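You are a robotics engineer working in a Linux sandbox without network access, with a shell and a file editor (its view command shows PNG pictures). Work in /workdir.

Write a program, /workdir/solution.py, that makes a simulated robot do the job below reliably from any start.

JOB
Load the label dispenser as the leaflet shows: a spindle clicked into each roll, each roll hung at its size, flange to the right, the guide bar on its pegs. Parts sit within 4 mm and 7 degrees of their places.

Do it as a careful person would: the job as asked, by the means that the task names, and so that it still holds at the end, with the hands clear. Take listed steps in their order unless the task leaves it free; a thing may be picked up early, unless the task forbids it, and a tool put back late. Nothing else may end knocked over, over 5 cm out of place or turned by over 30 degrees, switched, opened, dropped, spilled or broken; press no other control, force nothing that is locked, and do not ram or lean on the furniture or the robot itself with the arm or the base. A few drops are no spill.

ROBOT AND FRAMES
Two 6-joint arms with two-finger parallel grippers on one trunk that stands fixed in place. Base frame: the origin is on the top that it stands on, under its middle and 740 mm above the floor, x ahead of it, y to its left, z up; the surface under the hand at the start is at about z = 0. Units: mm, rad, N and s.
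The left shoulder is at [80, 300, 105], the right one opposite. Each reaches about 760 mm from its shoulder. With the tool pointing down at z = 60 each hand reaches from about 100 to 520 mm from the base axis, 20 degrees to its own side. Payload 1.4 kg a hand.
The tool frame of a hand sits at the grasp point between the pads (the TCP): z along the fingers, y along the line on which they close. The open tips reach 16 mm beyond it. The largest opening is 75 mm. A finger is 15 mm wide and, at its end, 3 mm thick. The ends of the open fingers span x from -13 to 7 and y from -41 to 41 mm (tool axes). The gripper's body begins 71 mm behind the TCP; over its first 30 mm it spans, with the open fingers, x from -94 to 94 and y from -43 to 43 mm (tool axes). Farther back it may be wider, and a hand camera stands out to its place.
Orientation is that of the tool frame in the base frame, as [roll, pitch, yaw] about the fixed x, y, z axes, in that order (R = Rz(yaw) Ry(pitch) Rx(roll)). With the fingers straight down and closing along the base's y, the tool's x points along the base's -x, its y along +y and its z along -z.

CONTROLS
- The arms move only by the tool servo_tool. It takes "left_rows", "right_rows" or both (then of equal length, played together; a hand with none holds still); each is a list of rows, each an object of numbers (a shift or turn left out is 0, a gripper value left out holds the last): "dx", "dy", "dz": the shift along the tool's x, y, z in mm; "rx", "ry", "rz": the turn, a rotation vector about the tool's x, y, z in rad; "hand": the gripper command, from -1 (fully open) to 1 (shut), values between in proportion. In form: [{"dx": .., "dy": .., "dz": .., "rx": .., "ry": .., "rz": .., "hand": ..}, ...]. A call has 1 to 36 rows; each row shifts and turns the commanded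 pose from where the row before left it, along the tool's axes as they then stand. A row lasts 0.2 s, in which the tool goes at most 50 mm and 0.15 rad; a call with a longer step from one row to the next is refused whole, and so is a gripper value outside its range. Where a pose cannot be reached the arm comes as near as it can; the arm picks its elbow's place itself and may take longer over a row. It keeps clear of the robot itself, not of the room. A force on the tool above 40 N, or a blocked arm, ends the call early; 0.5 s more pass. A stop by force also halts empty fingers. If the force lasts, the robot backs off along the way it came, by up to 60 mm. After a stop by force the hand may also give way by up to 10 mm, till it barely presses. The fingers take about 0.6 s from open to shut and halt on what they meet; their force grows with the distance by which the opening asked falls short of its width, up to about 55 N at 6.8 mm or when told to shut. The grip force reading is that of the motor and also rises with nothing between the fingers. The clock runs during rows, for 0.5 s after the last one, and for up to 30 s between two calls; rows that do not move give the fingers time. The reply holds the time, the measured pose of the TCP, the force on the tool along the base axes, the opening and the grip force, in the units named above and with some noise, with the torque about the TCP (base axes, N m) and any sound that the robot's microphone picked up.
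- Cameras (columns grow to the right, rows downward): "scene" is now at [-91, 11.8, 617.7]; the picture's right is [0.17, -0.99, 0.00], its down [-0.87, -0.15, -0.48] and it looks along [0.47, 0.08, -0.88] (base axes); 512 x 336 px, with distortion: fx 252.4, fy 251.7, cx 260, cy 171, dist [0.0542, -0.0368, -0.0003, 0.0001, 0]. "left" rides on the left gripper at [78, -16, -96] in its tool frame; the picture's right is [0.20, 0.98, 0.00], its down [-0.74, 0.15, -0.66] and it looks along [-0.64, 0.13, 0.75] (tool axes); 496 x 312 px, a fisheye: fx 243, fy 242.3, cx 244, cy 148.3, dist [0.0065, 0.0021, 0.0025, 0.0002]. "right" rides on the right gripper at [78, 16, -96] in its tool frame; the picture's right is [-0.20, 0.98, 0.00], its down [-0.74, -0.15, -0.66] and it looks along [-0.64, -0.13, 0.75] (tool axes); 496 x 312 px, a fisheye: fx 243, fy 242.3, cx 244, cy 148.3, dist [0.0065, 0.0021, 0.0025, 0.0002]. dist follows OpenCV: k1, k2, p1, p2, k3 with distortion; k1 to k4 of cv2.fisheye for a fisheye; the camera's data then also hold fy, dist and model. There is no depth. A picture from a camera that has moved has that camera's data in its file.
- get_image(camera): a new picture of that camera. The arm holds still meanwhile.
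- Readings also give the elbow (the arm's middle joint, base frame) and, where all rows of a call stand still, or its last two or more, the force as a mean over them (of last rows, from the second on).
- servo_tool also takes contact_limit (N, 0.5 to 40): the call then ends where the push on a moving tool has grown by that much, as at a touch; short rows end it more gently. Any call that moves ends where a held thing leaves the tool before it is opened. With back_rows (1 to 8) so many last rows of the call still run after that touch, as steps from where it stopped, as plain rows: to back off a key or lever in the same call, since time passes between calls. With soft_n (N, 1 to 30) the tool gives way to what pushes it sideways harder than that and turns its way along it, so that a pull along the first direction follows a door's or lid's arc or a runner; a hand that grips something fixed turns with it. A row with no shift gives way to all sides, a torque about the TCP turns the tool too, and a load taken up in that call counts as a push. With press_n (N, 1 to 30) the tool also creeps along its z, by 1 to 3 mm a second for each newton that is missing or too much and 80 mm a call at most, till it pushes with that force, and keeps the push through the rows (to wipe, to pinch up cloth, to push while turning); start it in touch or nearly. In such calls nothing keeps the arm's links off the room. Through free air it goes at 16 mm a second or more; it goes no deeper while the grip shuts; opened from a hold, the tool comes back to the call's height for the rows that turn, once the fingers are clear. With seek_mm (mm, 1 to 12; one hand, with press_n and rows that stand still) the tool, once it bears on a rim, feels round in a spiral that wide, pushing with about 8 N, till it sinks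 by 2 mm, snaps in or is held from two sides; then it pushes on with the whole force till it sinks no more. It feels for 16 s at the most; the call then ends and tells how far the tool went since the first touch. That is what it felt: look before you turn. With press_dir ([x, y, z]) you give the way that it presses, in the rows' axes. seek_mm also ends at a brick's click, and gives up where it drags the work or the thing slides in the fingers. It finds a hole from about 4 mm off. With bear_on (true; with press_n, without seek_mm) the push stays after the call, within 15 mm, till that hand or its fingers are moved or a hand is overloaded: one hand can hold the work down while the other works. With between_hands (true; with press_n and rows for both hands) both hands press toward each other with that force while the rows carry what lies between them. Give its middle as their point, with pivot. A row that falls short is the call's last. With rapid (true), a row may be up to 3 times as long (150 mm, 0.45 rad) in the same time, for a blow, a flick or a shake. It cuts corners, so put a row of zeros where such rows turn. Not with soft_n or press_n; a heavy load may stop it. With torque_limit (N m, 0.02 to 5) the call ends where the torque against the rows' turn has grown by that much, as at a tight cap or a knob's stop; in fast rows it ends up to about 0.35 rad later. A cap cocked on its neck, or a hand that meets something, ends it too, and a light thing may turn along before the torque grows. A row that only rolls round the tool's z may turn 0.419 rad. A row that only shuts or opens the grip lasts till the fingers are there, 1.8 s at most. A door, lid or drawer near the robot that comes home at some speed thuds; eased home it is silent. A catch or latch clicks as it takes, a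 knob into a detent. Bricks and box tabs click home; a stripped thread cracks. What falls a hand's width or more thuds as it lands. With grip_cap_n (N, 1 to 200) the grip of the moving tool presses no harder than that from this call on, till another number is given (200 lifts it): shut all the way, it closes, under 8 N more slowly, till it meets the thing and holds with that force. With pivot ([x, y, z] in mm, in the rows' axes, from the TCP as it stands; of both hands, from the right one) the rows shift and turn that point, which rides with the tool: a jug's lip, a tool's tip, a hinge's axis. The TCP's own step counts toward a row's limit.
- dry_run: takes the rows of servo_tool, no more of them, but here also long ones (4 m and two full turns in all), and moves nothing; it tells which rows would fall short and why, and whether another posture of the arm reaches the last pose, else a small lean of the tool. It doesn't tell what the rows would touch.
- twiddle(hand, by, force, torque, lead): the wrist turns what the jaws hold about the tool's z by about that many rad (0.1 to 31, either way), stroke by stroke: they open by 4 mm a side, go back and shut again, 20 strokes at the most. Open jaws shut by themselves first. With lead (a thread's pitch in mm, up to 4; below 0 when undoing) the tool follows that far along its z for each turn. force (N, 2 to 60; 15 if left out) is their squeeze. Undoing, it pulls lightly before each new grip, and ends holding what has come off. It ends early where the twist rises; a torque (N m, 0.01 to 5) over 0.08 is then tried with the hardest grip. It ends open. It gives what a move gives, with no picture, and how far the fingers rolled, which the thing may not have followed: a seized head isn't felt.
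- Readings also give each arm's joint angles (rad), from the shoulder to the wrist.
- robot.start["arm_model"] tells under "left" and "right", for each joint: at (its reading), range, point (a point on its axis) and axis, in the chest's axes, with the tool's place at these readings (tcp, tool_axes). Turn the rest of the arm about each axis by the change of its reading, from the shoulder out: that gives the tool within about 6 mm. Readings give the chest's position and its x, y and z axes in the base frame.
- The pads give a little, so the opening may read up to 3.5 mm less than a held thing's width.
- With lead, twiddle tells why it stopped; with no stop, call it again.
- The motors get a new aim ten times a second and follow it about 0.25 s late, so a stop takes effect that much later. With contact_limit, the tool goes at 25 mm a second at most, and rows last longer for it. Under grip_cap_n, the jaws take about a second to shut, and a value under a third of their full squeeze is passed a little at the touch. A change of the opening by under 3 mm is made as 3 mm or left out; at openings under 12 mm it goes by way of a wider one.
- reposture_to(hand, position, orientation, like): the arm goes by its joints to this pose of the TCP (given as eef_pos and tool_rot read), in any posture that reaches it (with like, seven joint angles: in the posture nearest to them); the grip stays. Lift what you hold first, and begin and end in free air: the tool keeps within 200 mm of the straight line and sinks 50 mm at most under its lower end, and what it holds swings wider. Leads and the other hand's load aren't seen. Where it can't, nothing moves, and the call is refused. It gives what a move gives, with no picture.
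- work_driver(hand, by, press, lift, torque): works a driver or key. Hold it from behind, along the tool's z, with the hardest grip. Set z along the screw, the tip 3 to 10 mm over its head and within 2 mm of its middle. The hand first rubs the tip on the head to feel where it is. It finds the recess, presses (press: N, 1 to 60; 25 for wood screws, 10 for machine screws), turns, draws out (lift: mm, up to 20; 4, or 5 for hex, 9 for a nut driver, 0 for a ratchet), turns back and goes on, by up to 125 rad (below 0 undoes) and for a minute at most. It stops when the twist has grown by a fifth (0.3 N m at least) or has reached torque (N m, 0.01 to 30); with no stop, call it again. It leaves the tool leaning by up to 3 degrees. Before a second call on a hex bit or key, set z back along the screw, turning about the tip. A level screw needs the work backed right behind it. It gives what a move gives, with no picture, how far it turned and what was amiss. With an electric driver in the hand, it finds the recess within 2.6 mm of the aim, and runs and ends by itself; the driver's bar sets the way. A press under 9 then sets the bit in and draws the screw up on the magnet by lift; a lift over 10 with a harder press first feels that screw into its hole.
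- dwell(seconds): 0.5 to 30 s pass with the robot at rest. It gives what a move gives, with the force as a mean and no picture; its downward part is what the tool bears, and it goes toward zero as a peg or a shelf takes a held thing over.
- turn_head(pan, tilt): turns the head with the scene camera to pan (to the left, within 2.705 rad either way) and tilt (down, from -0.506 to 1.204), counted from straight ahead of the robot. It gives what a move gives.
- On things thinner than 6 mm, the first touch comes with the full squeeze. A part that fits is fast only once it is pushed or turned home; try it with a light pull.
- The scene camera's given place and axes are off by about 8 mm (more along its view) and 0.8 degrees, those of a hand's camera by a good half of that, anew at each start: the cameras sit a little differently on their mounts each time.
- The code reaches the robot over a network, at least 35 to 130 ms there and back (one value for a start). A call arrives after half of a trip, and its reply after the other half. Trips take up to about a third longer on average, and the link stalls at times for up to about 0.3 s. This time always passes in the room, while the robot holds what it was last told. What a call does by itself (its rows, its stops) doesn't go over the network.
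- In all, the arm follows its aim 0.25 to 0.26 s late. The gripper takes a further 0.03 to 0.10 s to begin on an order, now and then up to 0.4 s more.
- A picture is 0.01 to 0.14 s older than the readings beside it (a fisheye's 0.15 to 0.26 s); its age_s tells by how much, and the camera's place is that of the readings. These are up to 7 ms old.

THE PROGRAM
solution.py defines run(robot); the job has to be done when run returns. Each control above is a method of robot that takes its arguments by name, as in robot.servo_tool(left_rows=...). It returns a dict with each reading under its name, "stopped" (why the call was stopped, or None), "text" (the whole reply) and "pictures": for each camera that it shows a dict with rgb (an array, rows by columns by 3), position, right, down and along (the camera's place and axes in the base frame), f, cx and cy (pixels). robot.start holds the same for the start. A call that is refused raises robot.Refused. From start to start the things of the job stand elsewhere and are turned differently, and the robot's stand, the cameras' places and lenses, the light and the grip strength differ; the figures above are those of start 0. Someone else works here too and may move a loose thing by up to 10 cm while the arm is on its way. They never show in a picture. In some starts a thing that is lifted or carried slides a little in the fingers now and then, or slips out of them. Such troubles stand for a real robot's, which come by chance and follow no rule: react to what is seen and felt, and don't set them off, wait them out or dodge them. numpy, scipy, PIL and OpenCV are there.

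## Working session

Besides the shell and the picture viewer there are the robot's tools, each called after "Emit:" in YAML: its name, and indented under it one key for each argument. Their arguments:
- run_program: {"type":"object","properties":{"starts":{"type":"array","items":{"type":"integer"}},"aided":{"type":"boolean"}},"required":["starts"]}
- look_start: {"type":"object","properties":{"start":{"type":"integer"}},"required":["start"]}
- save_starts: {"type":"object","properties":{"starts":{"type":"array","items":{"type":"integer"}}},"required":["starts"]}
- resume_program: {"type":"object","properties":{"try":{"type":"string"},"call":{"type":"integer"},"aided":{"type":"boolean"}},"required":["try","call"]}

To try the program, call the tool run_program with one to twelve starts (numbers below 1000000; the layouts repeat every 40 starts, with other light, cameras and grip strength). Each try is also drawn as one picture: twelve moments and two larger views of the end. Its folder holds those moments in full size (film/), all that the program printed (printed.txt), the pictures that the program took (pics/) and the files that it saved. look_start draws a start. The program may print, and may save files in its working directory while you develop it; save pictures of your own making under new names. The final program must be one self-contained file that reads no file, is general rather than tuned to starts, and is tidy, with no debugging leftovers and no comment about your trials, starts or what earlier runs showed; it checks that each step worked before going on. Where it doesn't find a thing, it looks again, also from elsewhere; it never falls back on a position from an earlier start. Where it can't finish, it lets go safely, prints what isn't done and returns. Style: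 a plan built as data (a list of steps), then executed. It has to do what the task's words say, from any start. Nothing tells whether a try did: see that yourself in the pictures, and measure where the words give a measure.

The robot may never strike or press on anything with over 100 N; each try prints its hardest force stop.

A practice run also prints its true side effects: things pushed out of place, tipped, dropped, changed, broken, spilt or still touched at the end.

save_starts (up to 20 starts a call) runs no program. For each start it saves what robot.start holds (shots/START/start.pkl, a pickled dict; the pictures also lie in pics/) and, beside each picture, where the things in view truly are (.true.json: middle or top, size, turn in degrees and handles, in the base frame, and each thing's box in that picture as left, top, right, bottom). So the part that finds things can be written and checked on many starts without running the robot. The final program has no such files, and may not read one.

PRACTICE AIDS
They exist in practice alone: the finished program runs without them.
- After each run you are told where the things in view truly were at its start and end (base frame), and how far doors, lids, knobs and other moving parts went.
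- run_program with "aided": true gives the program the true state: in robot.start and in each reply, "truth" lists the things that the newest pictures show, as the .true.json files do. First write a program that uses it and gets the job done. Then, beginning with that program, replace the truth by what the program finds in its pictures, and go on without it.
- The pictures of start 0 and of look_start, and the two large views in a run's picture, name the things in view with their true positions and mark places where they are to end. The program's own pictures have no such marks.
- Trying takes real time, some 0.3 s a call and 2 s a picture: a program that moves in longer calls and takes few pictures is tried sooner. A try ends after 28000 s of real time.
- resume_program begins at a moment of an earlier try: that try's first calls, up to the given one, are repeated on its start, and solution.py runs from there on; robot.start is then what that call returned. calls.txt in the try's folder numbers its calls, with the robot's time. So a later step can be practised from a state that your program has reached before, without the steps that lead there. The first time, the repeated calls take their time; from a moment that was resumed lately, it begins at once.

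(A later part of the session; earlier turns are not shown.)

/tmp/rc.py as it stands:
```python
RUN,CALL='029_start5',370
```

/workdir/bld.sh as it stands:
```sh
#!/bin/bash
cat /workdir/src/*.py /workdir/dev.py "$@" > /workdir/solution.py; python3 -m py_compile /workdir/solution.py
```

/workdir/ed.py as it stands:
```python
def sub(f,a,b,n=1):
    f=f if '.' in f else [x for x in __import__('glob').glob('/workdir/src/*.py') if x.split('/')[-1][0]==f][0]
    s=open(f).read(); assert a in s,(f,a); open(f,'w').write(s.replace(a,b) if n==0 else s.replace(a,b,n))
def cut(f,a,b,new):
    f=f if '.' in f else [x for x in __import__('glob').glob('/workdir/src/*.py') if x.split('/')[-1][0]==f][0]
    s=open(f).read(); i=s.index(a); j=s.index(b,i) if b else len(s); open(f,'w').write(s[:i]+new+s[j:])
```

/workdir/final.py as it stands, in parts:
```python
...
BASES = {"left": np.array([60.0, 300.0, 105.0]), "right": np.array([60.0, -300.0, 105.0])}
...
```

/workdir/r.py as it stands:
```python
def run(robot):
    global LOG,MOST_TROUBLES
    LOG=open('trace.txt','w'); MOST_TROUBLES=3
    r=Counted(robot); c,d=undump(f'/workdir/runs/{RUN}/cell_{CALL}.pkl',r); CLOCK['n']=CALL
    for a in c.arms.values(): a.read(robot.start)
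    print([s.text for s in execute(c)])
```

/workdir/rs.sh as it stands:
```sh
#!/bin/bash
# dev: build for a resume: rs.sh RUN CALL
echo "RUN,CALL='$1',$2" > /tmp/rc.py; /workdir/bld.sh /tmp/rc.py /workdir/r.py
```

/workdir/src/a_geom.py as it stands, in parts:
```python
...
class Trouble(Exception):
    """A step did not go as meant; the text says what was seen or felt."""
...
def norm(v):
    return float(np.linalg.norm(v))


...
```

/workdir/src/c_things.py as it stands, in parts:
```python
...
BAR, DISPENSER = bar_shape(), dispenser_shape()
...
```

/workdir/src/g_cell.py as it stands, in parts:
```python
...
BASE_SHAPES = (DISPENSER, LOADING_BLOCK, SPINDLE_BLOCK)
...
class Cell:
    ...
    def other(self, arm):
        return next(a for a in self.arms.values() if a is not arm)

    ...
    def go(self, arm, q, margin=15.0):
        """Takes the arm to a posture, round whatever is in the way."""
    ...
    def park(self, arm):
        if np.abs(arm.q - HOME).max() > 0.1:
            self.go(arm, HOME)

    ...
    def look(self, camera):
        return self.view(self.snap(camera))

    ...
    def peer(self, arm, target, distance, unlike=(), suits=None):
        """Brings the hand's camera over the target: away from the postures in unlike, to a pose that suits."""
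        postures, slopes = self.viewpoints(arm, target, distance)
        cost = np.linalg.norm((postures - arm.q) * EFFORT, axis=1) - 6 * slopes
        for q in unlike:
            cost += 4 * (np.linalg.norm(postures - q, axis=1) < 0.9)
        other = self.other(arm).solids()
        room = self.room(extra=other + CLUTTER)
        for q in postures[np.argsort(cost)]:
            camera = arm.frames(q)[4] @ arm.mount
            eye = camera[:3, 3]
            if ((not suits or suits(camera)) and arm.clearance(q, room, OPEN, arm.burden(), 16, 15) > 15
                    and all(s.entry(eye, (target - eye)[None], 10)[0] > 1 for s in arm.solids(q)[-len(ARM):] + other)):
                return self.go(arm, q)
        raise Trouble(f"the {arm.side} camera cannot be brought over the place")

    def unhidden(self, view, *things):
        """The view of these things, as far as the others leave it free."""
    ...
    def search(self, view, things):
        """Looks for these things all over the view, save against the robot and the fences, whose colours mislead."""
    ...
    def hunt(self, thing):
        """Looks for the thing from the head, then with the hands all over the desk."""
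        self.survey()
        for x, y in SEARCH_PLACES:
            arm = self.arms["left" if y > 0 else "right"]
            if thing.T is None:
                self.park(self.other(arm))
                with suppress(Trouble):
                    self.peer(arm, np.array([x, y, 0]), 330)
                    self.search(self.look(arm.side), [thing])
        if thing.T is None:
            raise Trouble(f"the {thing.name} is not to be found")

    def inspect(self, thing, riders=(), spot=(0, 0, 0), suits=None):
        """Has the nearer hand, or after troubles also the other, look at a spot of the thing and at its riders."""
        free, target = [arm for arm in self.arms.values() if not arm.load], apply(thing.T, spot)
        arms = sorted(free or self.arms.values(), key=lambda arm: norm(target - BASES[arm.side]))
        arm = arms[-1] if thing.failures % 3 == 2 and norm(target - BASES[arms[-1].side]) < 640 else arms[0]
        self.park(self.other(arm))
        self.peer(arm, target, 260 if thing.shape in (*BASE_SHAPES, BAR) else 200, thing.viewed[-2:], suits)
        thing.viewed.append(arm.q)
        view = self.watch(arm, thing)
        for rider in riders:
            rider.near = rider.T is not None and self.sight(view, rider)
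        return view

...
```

```bash
cd /workdir; cat > x.py <<'EOF'
from ed import *
sub('g','''        """Brings the hand's camera over the target: away from the postures in unlike, to a pose that suits."""
''','''        """Brings the hand's camera over the target, away from the postures in unlike; tells whether it could."""
        self.park(self.other(arm))
''')
sub('g','''                return self.go(arm, q)
        raise Trouble(f"the {arm.side} camera cannot be brought over the place")
''','''                self.go(arm, q)
                return True
        return False
''')
cut('g','''            if thing.T is None:
                self.park(self.other(arm))
                with suppress(Trouble):''','''        if thing.T is None:
            raise Trouble(f"the {thing.name} is not to be found")''','''            with suppress(Trouble):
                if thing.T is None and self.peer(arm, np.array([x, y, 0]), 330):
                    self.search(self.look(arm.side), [thing])
''')
cut('g','''        arms = sorted(free or self.arms''','        thing.viewed.append','''        arms = sorted(free or self.arms.values(), key=lambda arm: norm(target - BASES[arm.side]),
                      reverse=thing.failures % 3 == 2)
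        distance = 260 if thing.shape in (*BASE_SHAPES, BAR) else 200
        arm = next((arm for arm in arms if self.peer(arm, target, distance, thing.viewed[-2:], suits)), None)
        if not arm:
            raise Trouble(f"no camera can be brought over the {thing.name}")
''')
EOF
python3 x.py; grep -n "peer(" src/*.py; ls runs/045_start228/cell_6*; ./rs.sh 045_start228 622
```

```text
src/g_cell.py:114:    def peer(self, arm, target, distance, unlike=(), suits=None):
src/g_cell.py:330:                if thing.T is None and self.peer(arm, np.array([x, y, 0]), 330):
src/g_cell.py:341:        arm = next((arm for arm in arms if self.peer(arm, target, distance, thing.viewed[-2:], suits)), None)
src/j_skills.py:170:        cell.peer(arm, goal.base.T[:3, 3], 190)
runs/045_start228/cell_622.pkl
```

Emit:
resume_program:
  try: "045_start228"
  call: 622
  aided: true

```text
start 228: the program ran to its end; ended at 1239 s after 105 calls; force stops 0; side effects: none; picture: runs/046_start228/film.png
truly, at the start (base frame, mm): dispenser base middle [358.0, -40.0, 32.0], turned -68.0 degrees; label roll middle [236.0, 193.0, 28.0], turned -99.0 degrees; label roll middle [340.0, 181.0, 28.0], turned 149.0 degrees; label roll middle [198.0, 56.0, 10.0], turned -33.0 degrees; guide bar middle [102.0, -88.0, 6.0], turned 88.0 degrees; roll spindle middle [305.0, -324.0, 15.0], turned 70.0 degrees; roll spindle middle [296.0, -243.0, 28.0], turned 84.0 degrees; roll spindle middle [429.0, -329.0, 15.0], turned -176.0 degrees; spindle block middle [296.0, -243.0, 9.0], turned -96.0 degrees; cone holder middle [400.0, -422.0, 21.0], turned -90.0 degrees; cone holder middle [315.0, -422.0, 21.0], turned -90.0 degrees; loading block middle [236.0, 193.0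, 9.0], turned -99.0 degrees; cone holder middle [230.0, -422.0, 21.0], turned -90.0 degrees; cone dish middle [399.0, -505.0, 6.0], turned -90.0 degrees; cone dish middle [307.0, -505.0, 6.0], turned -90.0 degrees; cone dish middle [215.0, -505.0, 6.0], turned -90.0 degrees
truly, at the end (base frame, mm): dispenser base middle [368.0, -13.0, 32.0], turned -70.0 degrees; label roll middle [355.0, 59.0, 52.0], turned 20.0 degrees; label roll middle [379.0, -6.0, 52.0], turned 20.0 degrees; label roll middle [404.0, -73.0, 52.0], turned -160.0 degrees; guide bar middle [342.0, -22.0, 21.0], turned -70.0 degrees; roll spindle middle [379.0, -8.0, 52.0], turned -160.0 degrees; roll spindle middle [355.0, 57.0, 52.0], turned -160.0 degrees; roll spindle middle [404.0, -75.0, 52.0], turned -160.0 degrees
put the guide bar on its pegs: the guide bar seems to lie where no grip serves
put the guide bar on its pegs: the guide bar seems to lie where no grip serves
[]
```

```bash
cd /workdir; cat runs/046_start228/trace.txt | cut -c1-150 | grep -v -e glide -e 'sight.*roll' -e 'sight.*block'
```

```text
[0s c622 p0] == check the work, with the hands clear
[1017s c628 p628]   sight dispenser 0.67 [377.68  -6.64   0.66] 0 err [-2.1  2.   0.6] t0
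[1017s c628 p628]   sight guide bar 0.86 [339.77 -20.91  21.85] 0 err [-0.2  3.1 -8.2] t5
[1031s c632 p632]   sight dispenser 0.63 [377.82  -5.44  -0.12] 1 err [-1.8  2.9 -0.1] t0
[1031s c632 p632]   end 127.5 [  7.75  -0.36 203.92]
[1044s c636 p636]   sight dispenser 0.67 [382.41  -7.04  -0.14] 0 err [ 2.6  1.7 -0.2] t0
[1044s c636 p636]   end 118.0 [ 15.97 -85.62 237.89]
[1050s c637 p636] == put the guide bar on its pegs
[1050s c637 p636] guide bar take R w14z3t0x108 tilt5 c3.0
[1058s c641 p641]   sight guide bar 0.85 [339.73 -21.81  30.18] 5 err [-0.3  2.2  0.2] t5
[1058s c641 p641] == put the guide bar on its pegs
[1058s c641 p641] guide bar NOWAY
[1058s c641 p641] TROUBLE the guide bar seems to lie where no grip serves
[1070s c648 p648] == put the guide bar on its pegs
[1080s c651 p651]   sight dispenser 0.52 [377.71  -6.84   0.81] 0 err [-2.   1.8  0.8] t0
[1080s c651 p651] == put the guide bar on its pegs
[1086s c654 p654]   sight dispenser 0.53 [377.94  -6.96   0.62] 0 err [-1.8  1.7  0.6] t0
[1086s c654 p654] == put the guide bar on its pegs
[1089s c657 p657]   sight guide bar 0.9 [345.57 -28.66   6.36] 0 err [  5.6  -4.7 -23.6] t5
[1089s c657 p657] == put the guide bar on its pegs
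[1089s c657 p657] guide bar NOWAY
[1089s c657 p657] TROUBLE the guide bar seems to lie where no grip serves
[1099s c663 p663] == put the guide bar on its pegs
[1110s c666 p666]   sight dispenser 0.62 [378.74  -8.45   0.  ] 0 err [-1.   0.2 -0. ] t0
[1110s c666 p666]   sight guide bar 0.85 [337.76 -23.89  20.34] 0 err [-2.2  0.1 -9.7] t5
[1110s c666 p666] == put the guide bar on its pegs
[1110s c666 p666] guide bar take R w14z3t10x110 tilt10 c2.9
[1125s c670 p670]   sight guide bar 0.88 [336.85 -22.49  20.41] 0 err [-3.2  1.5 -9.6] t5
[1131s c675 p670]   shut right 13.3
[1136s c679 p679]   in hand 0.8 [-1.17 -1.16 -1.79  0.41  0.78 -0.28] err [-2.4 -0.1 -8.5] t4
[1136s c679 p679] == put the guide bar on its pegs
[1136s c679 p679] guide bar put R w14z3t9x108 tilt9 c2.5
[1138s c681 p681]   in hand 0.8 [-1.   -1.06 -2.37  0.42  0.78 -0.26] err [-2.3  0.  -7.8] t4
[1138s c681 p681]   sight dispenser 0.74 [378.75  -7.44   0.7 ] 0 err [-1.   1.3  0.7] t0
[1144s c687 p687]   in hand 0.84 [-1.02 -1.91 -2.2   1.95  0.62 -0.45] err [-2.4  0.5 -8.1] t4
[1144s c687 p687]   sight dispenser 0.7 [378.57  -7.34   1.  ] 0 err [-1.2  1.3  1. ] t0
[1155s c696 p687]    lower [ 0.84 -0.35  6.46] [-0.3 -0.6  2.5]
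[1156s c697 p687]    lower [-1.04 -0.68 -3.72] [-2.6 -1.1  0.9]
[1156s c697 p687]    peck [0. 0. 0.] -3.72
[1159s c698 p687]    swept (0, np.float64(-0.13616112187088197)) [ 0.24 -0.52  5.39]
[1162s c699 p687]    swept (1.6, np.float64(1.556691818737232)) [-0.76 -0.8   8.29]
[1166s c700 p687]    swept (-1.6, np.float64(-1.2041250803770875)) [ 0.15 -0.1   8.27]
[1170s c701 p687]    swept (1.6, np.float64(1.6816332349257124)) [ 0.24 -0.92  6.02]
[1176s c702 p687]    swept (-2.4, np.float64(-1.5190515610223563)) [-0.62 -0.36  7.21]
[1182s c703 p687]    swept (2.4, np.float64(1.1266813557401614)) [ 0.11 -0.18  6.68]
[1185s c705 p687]    lower [-0.26 -1.23  0.73] [4.1 1.2 0.5]
[1189s c709 p709]   clings? 0.86 0.75
[1192s c712 p712]   sight guide bar 0.89 [342.28 -22.25  20.8 ] 0 err [ 0.3 -0.2 -0.2] t0
[1192s c712 p712] == check the work, with the hands clear
[1209s c718 p718]   sight dispenser 0.71 [376.69  -9.83   1.24] 0 err [-3.1 -0.9  1.2] t0
[1209s c718 p718]   sight guide bar 0.85 [338.37 -22.87  19.52] 1 err [-3.6 -0.9 -1.5] t0
[1221s c722 p722]   sight dispenser 0.66 [377.23  -6.6    0.72] 0 err [-2.5  2.   0.7] t0
[1221s c722 p722]   end 118.5 [ 14.5   23.71 263.45]
[1232s c726 p726]   sight dispenser 0.62 [378.25  -9.1   -0.23] 0 err [-1.3 -0.4 -0.2] t0
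[1232s c726 p726]   end 117.5 [ 36.16  36.79 201.44]
```

```bash
cd /workdir && ls && wc -l src/*.py && cat src/k_steps.py
```

```text
__pycache__
bld.sh
cal.py
cam.py
cands.pkl
d0.txt
d1.txt
dev.py
dry.out
dry.py
dry_old.out
e.py
e1.py
e2.py
e3.py
e4.py
e5.py
e6.py
e7.py
ed.py
fg.py
fin.py
final.py
fitd.pkl
fitd.py
fits.py
hs.py
k1.py
kin.py
lay
lib0.py
light.py
mk.sh
mock.py
mont.py
o1.txt
o2.txt
old_vision.py
p.py
pics
pl.py
r.py
recs0.pkl
recs21.pkl
rs.sh
runs
shots
solution.py
src
src_024
src_026
src_029
src_038
src_039
st.py
start0
sv.py
t.py
t0.py
t1.py
tab.py
tones.py
top.py
tplot.py
tr.sh
up.py
v
x.py
x1.py
x2.py
x3.py
y.py
zoom.py
   203 src/a_geom.py
   217 src/b_vision.py
   103 src/c_things.py
   100 src/d_arm.py
   222 src/e_motion.py
   126 src/f_find.py
   360 src/g_cell.py
   118 src/h_calib.py
   183 src/i_grips.py
   260 src/j_skills.py
   245 src/k_steps.py
  2137 total
# ---------------------------------------------------------------- the steps of the job

HOLES = [shift(x, 0, BLOCK_HEIGHT + ROLL_HALF) for x in (0, -HOLE_PITCH, HOLE_PITCH)]
IN_ROLL = shift(0, 0, SEATED)
SLOTS = {colour: shift((k - 1) * SLOT_PITCH - 1.5, 0, SLOT_HEIGHT) @ turn(np.pi / 2 * EY)
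         for k, colour in enumerate(SIZES)}


def press_stance(cell, T, *but):
    """How a hand best pushes straight down on the spindle of a roll that lies at T."""
    shape, room = TOPPED["white"], cell.room(*but)
    return best_of(stance(arm, shape, T, grip, grip.opening, room)
                   for arm in cell.arms.values() for grip in grips_of(shape))


def good_holes(cell):
    """The loading block's holes over which a spindle can be pressed home."""
    small = [thing for thing in cell.things if KINDS[thing.shape].allowed is LOOSE]
    return [hole for hole in HOLES if press_stance(cell, cell["loading block"].T @ hole, *small)]


def is_seated(cell, colour):
    block, roll = cell["loading block"], cell[f"{colour} roll"]
    leeway = 8 if any(arm.load for arm in cell.arms.values()) else 3.5
    return has_spindle(cell, colour) or (block.near and roll.near and any(
        rests_at(cell, roll, block.T @ hole, leeway, 6, 8) for hole in good_holes(cell)))


def seat(cell, colour):
    """Lays the roll over a hole of the loading block, which leaves room for the spindle's stub."""
    block, roll = cell["loading block"], cell[f"{colour} roll"]
    if cell.confirm(block, roll):
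        return
    holes = good_holes(cell)
    if not holes:
        raise Trouble("the loading block is out of reach")

    def nearest(hole):
        place = (block.T @ hole)[:2, 3]
        return min(((norm(thing.T[:2, 3] - place), thing) for thing in cell.lying(roll)
                    if KINDS[thing.shape].allowed is LOOSE), key=lambda pair: pair[0], default=(75, None))

    hole = max(holes, key=lambda hole: min(nearest(hole)[0], 75))
    room, neighbour = nearest(hole)
    if room > 60:
        advance(cell, roll, Goal(block, hole, 9))
    else:
        clear_away(cell, neighbour)


def has_spindle(cell, colour):
    return cell[f"{colour} roll"].shape is not ROLLS[colour]


def insert(cell, colour):
    """Stands a spindle in the roll, flange up."""
    roll = cell[f"{colour} roll"]
    spindles = [thing for thing in cell.things if thing.shape is SPINDLE]
    spindle = min(spindles, key=lambda s: (not cell.holder(s), s.T is None, s.failures, s not in cell.subjects,
                                           0 if s.T is None else apart(s.T, roll.T)))
    advance(cell, spindle, Goal(roll, IN_ROLL, 39, 3))


def is_clicked(cell, colour):
    return cell[f"{colour} roll"].shape is LOADED[colour]


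def click(cell, colour):
    """Presses the spindle home; where that cannot be done, takes it out again."""
    block, roll = cell["loading block"], cell[f"{colour} roll"]
    empty_hands(cell)
    cell.subjects = (roll,)
    if cell.confirm(block, roll):
        return
    step = press_stance(cell, roll.T, roll)
    if not step or not any(rests_at(cell, roll, block.T @ hole, 9, 7, 10) for hole in HOLES):
        return take_apart(cell, roll)
    if not take(cell, roll, step):
        return
    arm = step.arm
    if any(arm.press(force) for force in (18, 30, 30)):
        roll.shape = LOADED[colour]
    trace("  press", apply(inv(roll.T), arm.T[:3, 3]), arm.force)
    let_go(cell, arm)
    arm.reset_aim()
    if roll.shape is TOPPED[colour]:
        raise Trouble("the spindle does not click")


def take_apart(cell, roll):
    spindle = Thing("spindle", SPINDLE, roll.T @ IN_ROLL @ shift(0, 0, 1))
    roll.shape, spindle.near = ROLLS[roll.shape.colour], True
    cell.things.append(spindle)
    clear_away(cell, spindle)


def is_hung(cell, colour):
    """This low and this straight between its walls, a roll can only hang with both stubs in their notches."""
    roll = cell[f"{colour} roll"]
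    return roll.near and rests_at(cell, roll, cell["dispenser"].T @ SLOTS[colour], 6.5, 6, 14)


def hang(cell, colour):
    advance(cell, cell[f"{colour} roll"], Goal(cell["dispenser"], SLOTS[colour], 42))


def is_barred(cell, _):
    """Level, this low and in line with the pegs, the bar can only lie with them in its holes."""
    bar = cell["guide bar"]
    if not bar.near or cell.holder(bar):
        return False
    ends = apply(inv(cell["dispenser"].T @ ON_PEGS) @ bar.T, BAR_HOLES)
    return (np.abs(ends) < (PEG[0] + 15, 5, 7)).all()


def fit_bar(cell, _):
    advance(cell, cell["guide bar"], Goal(cell["dispenser"], ON_PEGS, 27))


def is_ready(cell, _):
    return cell.calibrated


def get_ready(cell, _):
    """Learns the room, and how arms and cameras err."""
    if not cell.fences:
        for arm in cell.arms.values():
            arm.move([HOME])
        cell.robot.turn_head(pan=HEAD[0], tilt=HEAD[1])
        cell.fences = fences(cell.look("scene"))
    calibrate(cell)
    cell.fences = []
    cell.fences, cell.calibrated = fences(cell.look("scene")), True
    cell.survey()


def is_checked(cell, _):
    return cell.checked


def rise_of_end(cell, seat):
    """How far the bar's end on this seat's x axis is above it: seen from the middle, it then reaches out farther."""
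    dispenser, tip = cell["dispenser"], apply(seat, (BAR_END, 0, BAR_HALF))

    def from_middle(camera):
        x, y, z = apply(inv(dispenser.T), camera[:3, 3]) - tip
        return -x * np.sign(tip[0]) > 0.4 * z and y < 0.3 * z

    view = cell.inspect(dispenser, (), tip, from_middle)
    seat = dispenser.T @ seat
    top = np.moveaxis(np.mgrid[90:150:0.5, -24:24, 0:1][..., 0], 0, -1) + BAR_HALF * EZ
    red = ndimage.uniform_filter1d(sample(view.like("red"), view.pixels(apply(seat, top))), 6).max(1) > 0
    reach, eye = top[red, 0, 0].max(initial=0), apply(inv(seat), view.T[:3, 3])
    trace("  end", reach, eye)
    if reach < BAR_END - 3:
        raise Trouble("an end of the guide bar is not to be seen")
    return (eye[2] - BAR_HALF) * (reach - BAR_END) / (reach - eye[0])


def gauge_bar(cell):
    """Notes it if an end of the bar rides on top of its peg, which a view of the other end does not show."""
    height = PEG_TOP - PEG[2]
    left, right = (height * (rise_of_end(cell, ON_PEGS @ turn(a * EZ)) > height / 2) for a in (np.pi, 0))
    if left or right:
        tipped = shift(0, 0, (left + right) / 2) @ turn((left - right) / (2 * PEG[0]) * EY)
        cell["guide bar"].T = cell["dispenser"].T @ ON_PEGS @ tipped


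def check(cell, _):
    """Sees from close by that all is still in place, and takes the hands clear."""
    cell.survey()
    dispenser, parts = cell["dispenser"], [thing for thing in cell.things if thing.shape in (BAR, *LOADED.values())]
    cell.subjects = (dispenser,)
    cell.inspect(dispenser, parts)
    for part in parts:
        cell.subjects = (part,)
        cell.confirm(part)
    if is_barred(cell, None):
        cell.subjects = (dispenser,)
        gauge_bar(cell)
    for arm in cell.arms.values():
        cell.park(arm)
    cell.checked = True


Step = namedtuple("Step", "text is_done do colour")
PLAN = [Step("look around", is_ready, get_ready, None),
        *(step for colour, size in SIZES.items() for step in (
            Step(f"lay roll {size} on the loading block", is_seated, seat, colour),
            Step(f"stand a spindle in roll {size}", has_spindle, insert, colour),
            Step(f"click the spindle into roll {size}", is_clicked, click, colour),
            Step(f"hang roll {size} at its size", is_hung, hang, colour))),
        Step("put the guide bar on its pegs", is_barred, fit_bar, None),
        Step("check the work, with the hands clear", is_checked, check, None)]
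MOST_TURNS, MOST_TROUBLES = 150, 14


def recover(cell):
    """After a trouble: notes what the hands still hold, draws them back and looks afresh."""
    cell.rest()
    for thing in cell.subjects:
        thing.failures, thing.near = thing.failures + 1, False
    for arm in cell.arms.values():
        arm.fumbles += 1
        if arm.load and not arm.holds(arm.grip):
            arm.load.T, arm.load.near, arm.load = None, False, None
        with suppress(Trouble, cell.robot.Refused):
            if arm.load and arm.T[2, 3] < 100:
                arm.glide(shift(0, 0, LIFT) @ arm.T)
            elif not arm.load and (arm.T[2, 3] < 100 or apart(arm.T, cell.other(arm).T) < 70):
                back_off(arm)
            arm.reset_aim()
    if cell.calibrated:
        cell.survey()


def execute(cell):
    """Always works on the first step of the plan that is not, or no longer, done; gives the steps left."""
    troubles = 0
    for _ in range(MOST_TURNS):
        step = next((step for step in PLAN if not step.is_done(cell, step.colour)), None)
        if step is None or troubles > MOST_TROUBLES:
            break
        trace(lambda: mark(cell, step))
        try:
            cell.checked = False
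            step.do(cell, step.colour)
        except (Trouble, cell.robot.Refused) as trouble:
            print(f"{step.text}: {trouble}")
            trace("TROUBLE", trouble)
            troubles += 1
            with suppress(Trouble, cell.robot.Refused):
                recover(cell)
    return [step for step in PLAN if not (cell.calibrated and step.is_done(cell, step.colour))]


def run(robot):
    cell = Cell(robot)
    left = execute(cell)
    with suppress(Trouble, robot.Refused):
        empty_hands(cell)
    for arm in cell.arms.values():
        with suppress(Trouble, robot.Refused):
            cell.park(arm)
    print("Not done: " + "; ".join(step.text for step in left) if left else "The dispenser is loaded.")
```

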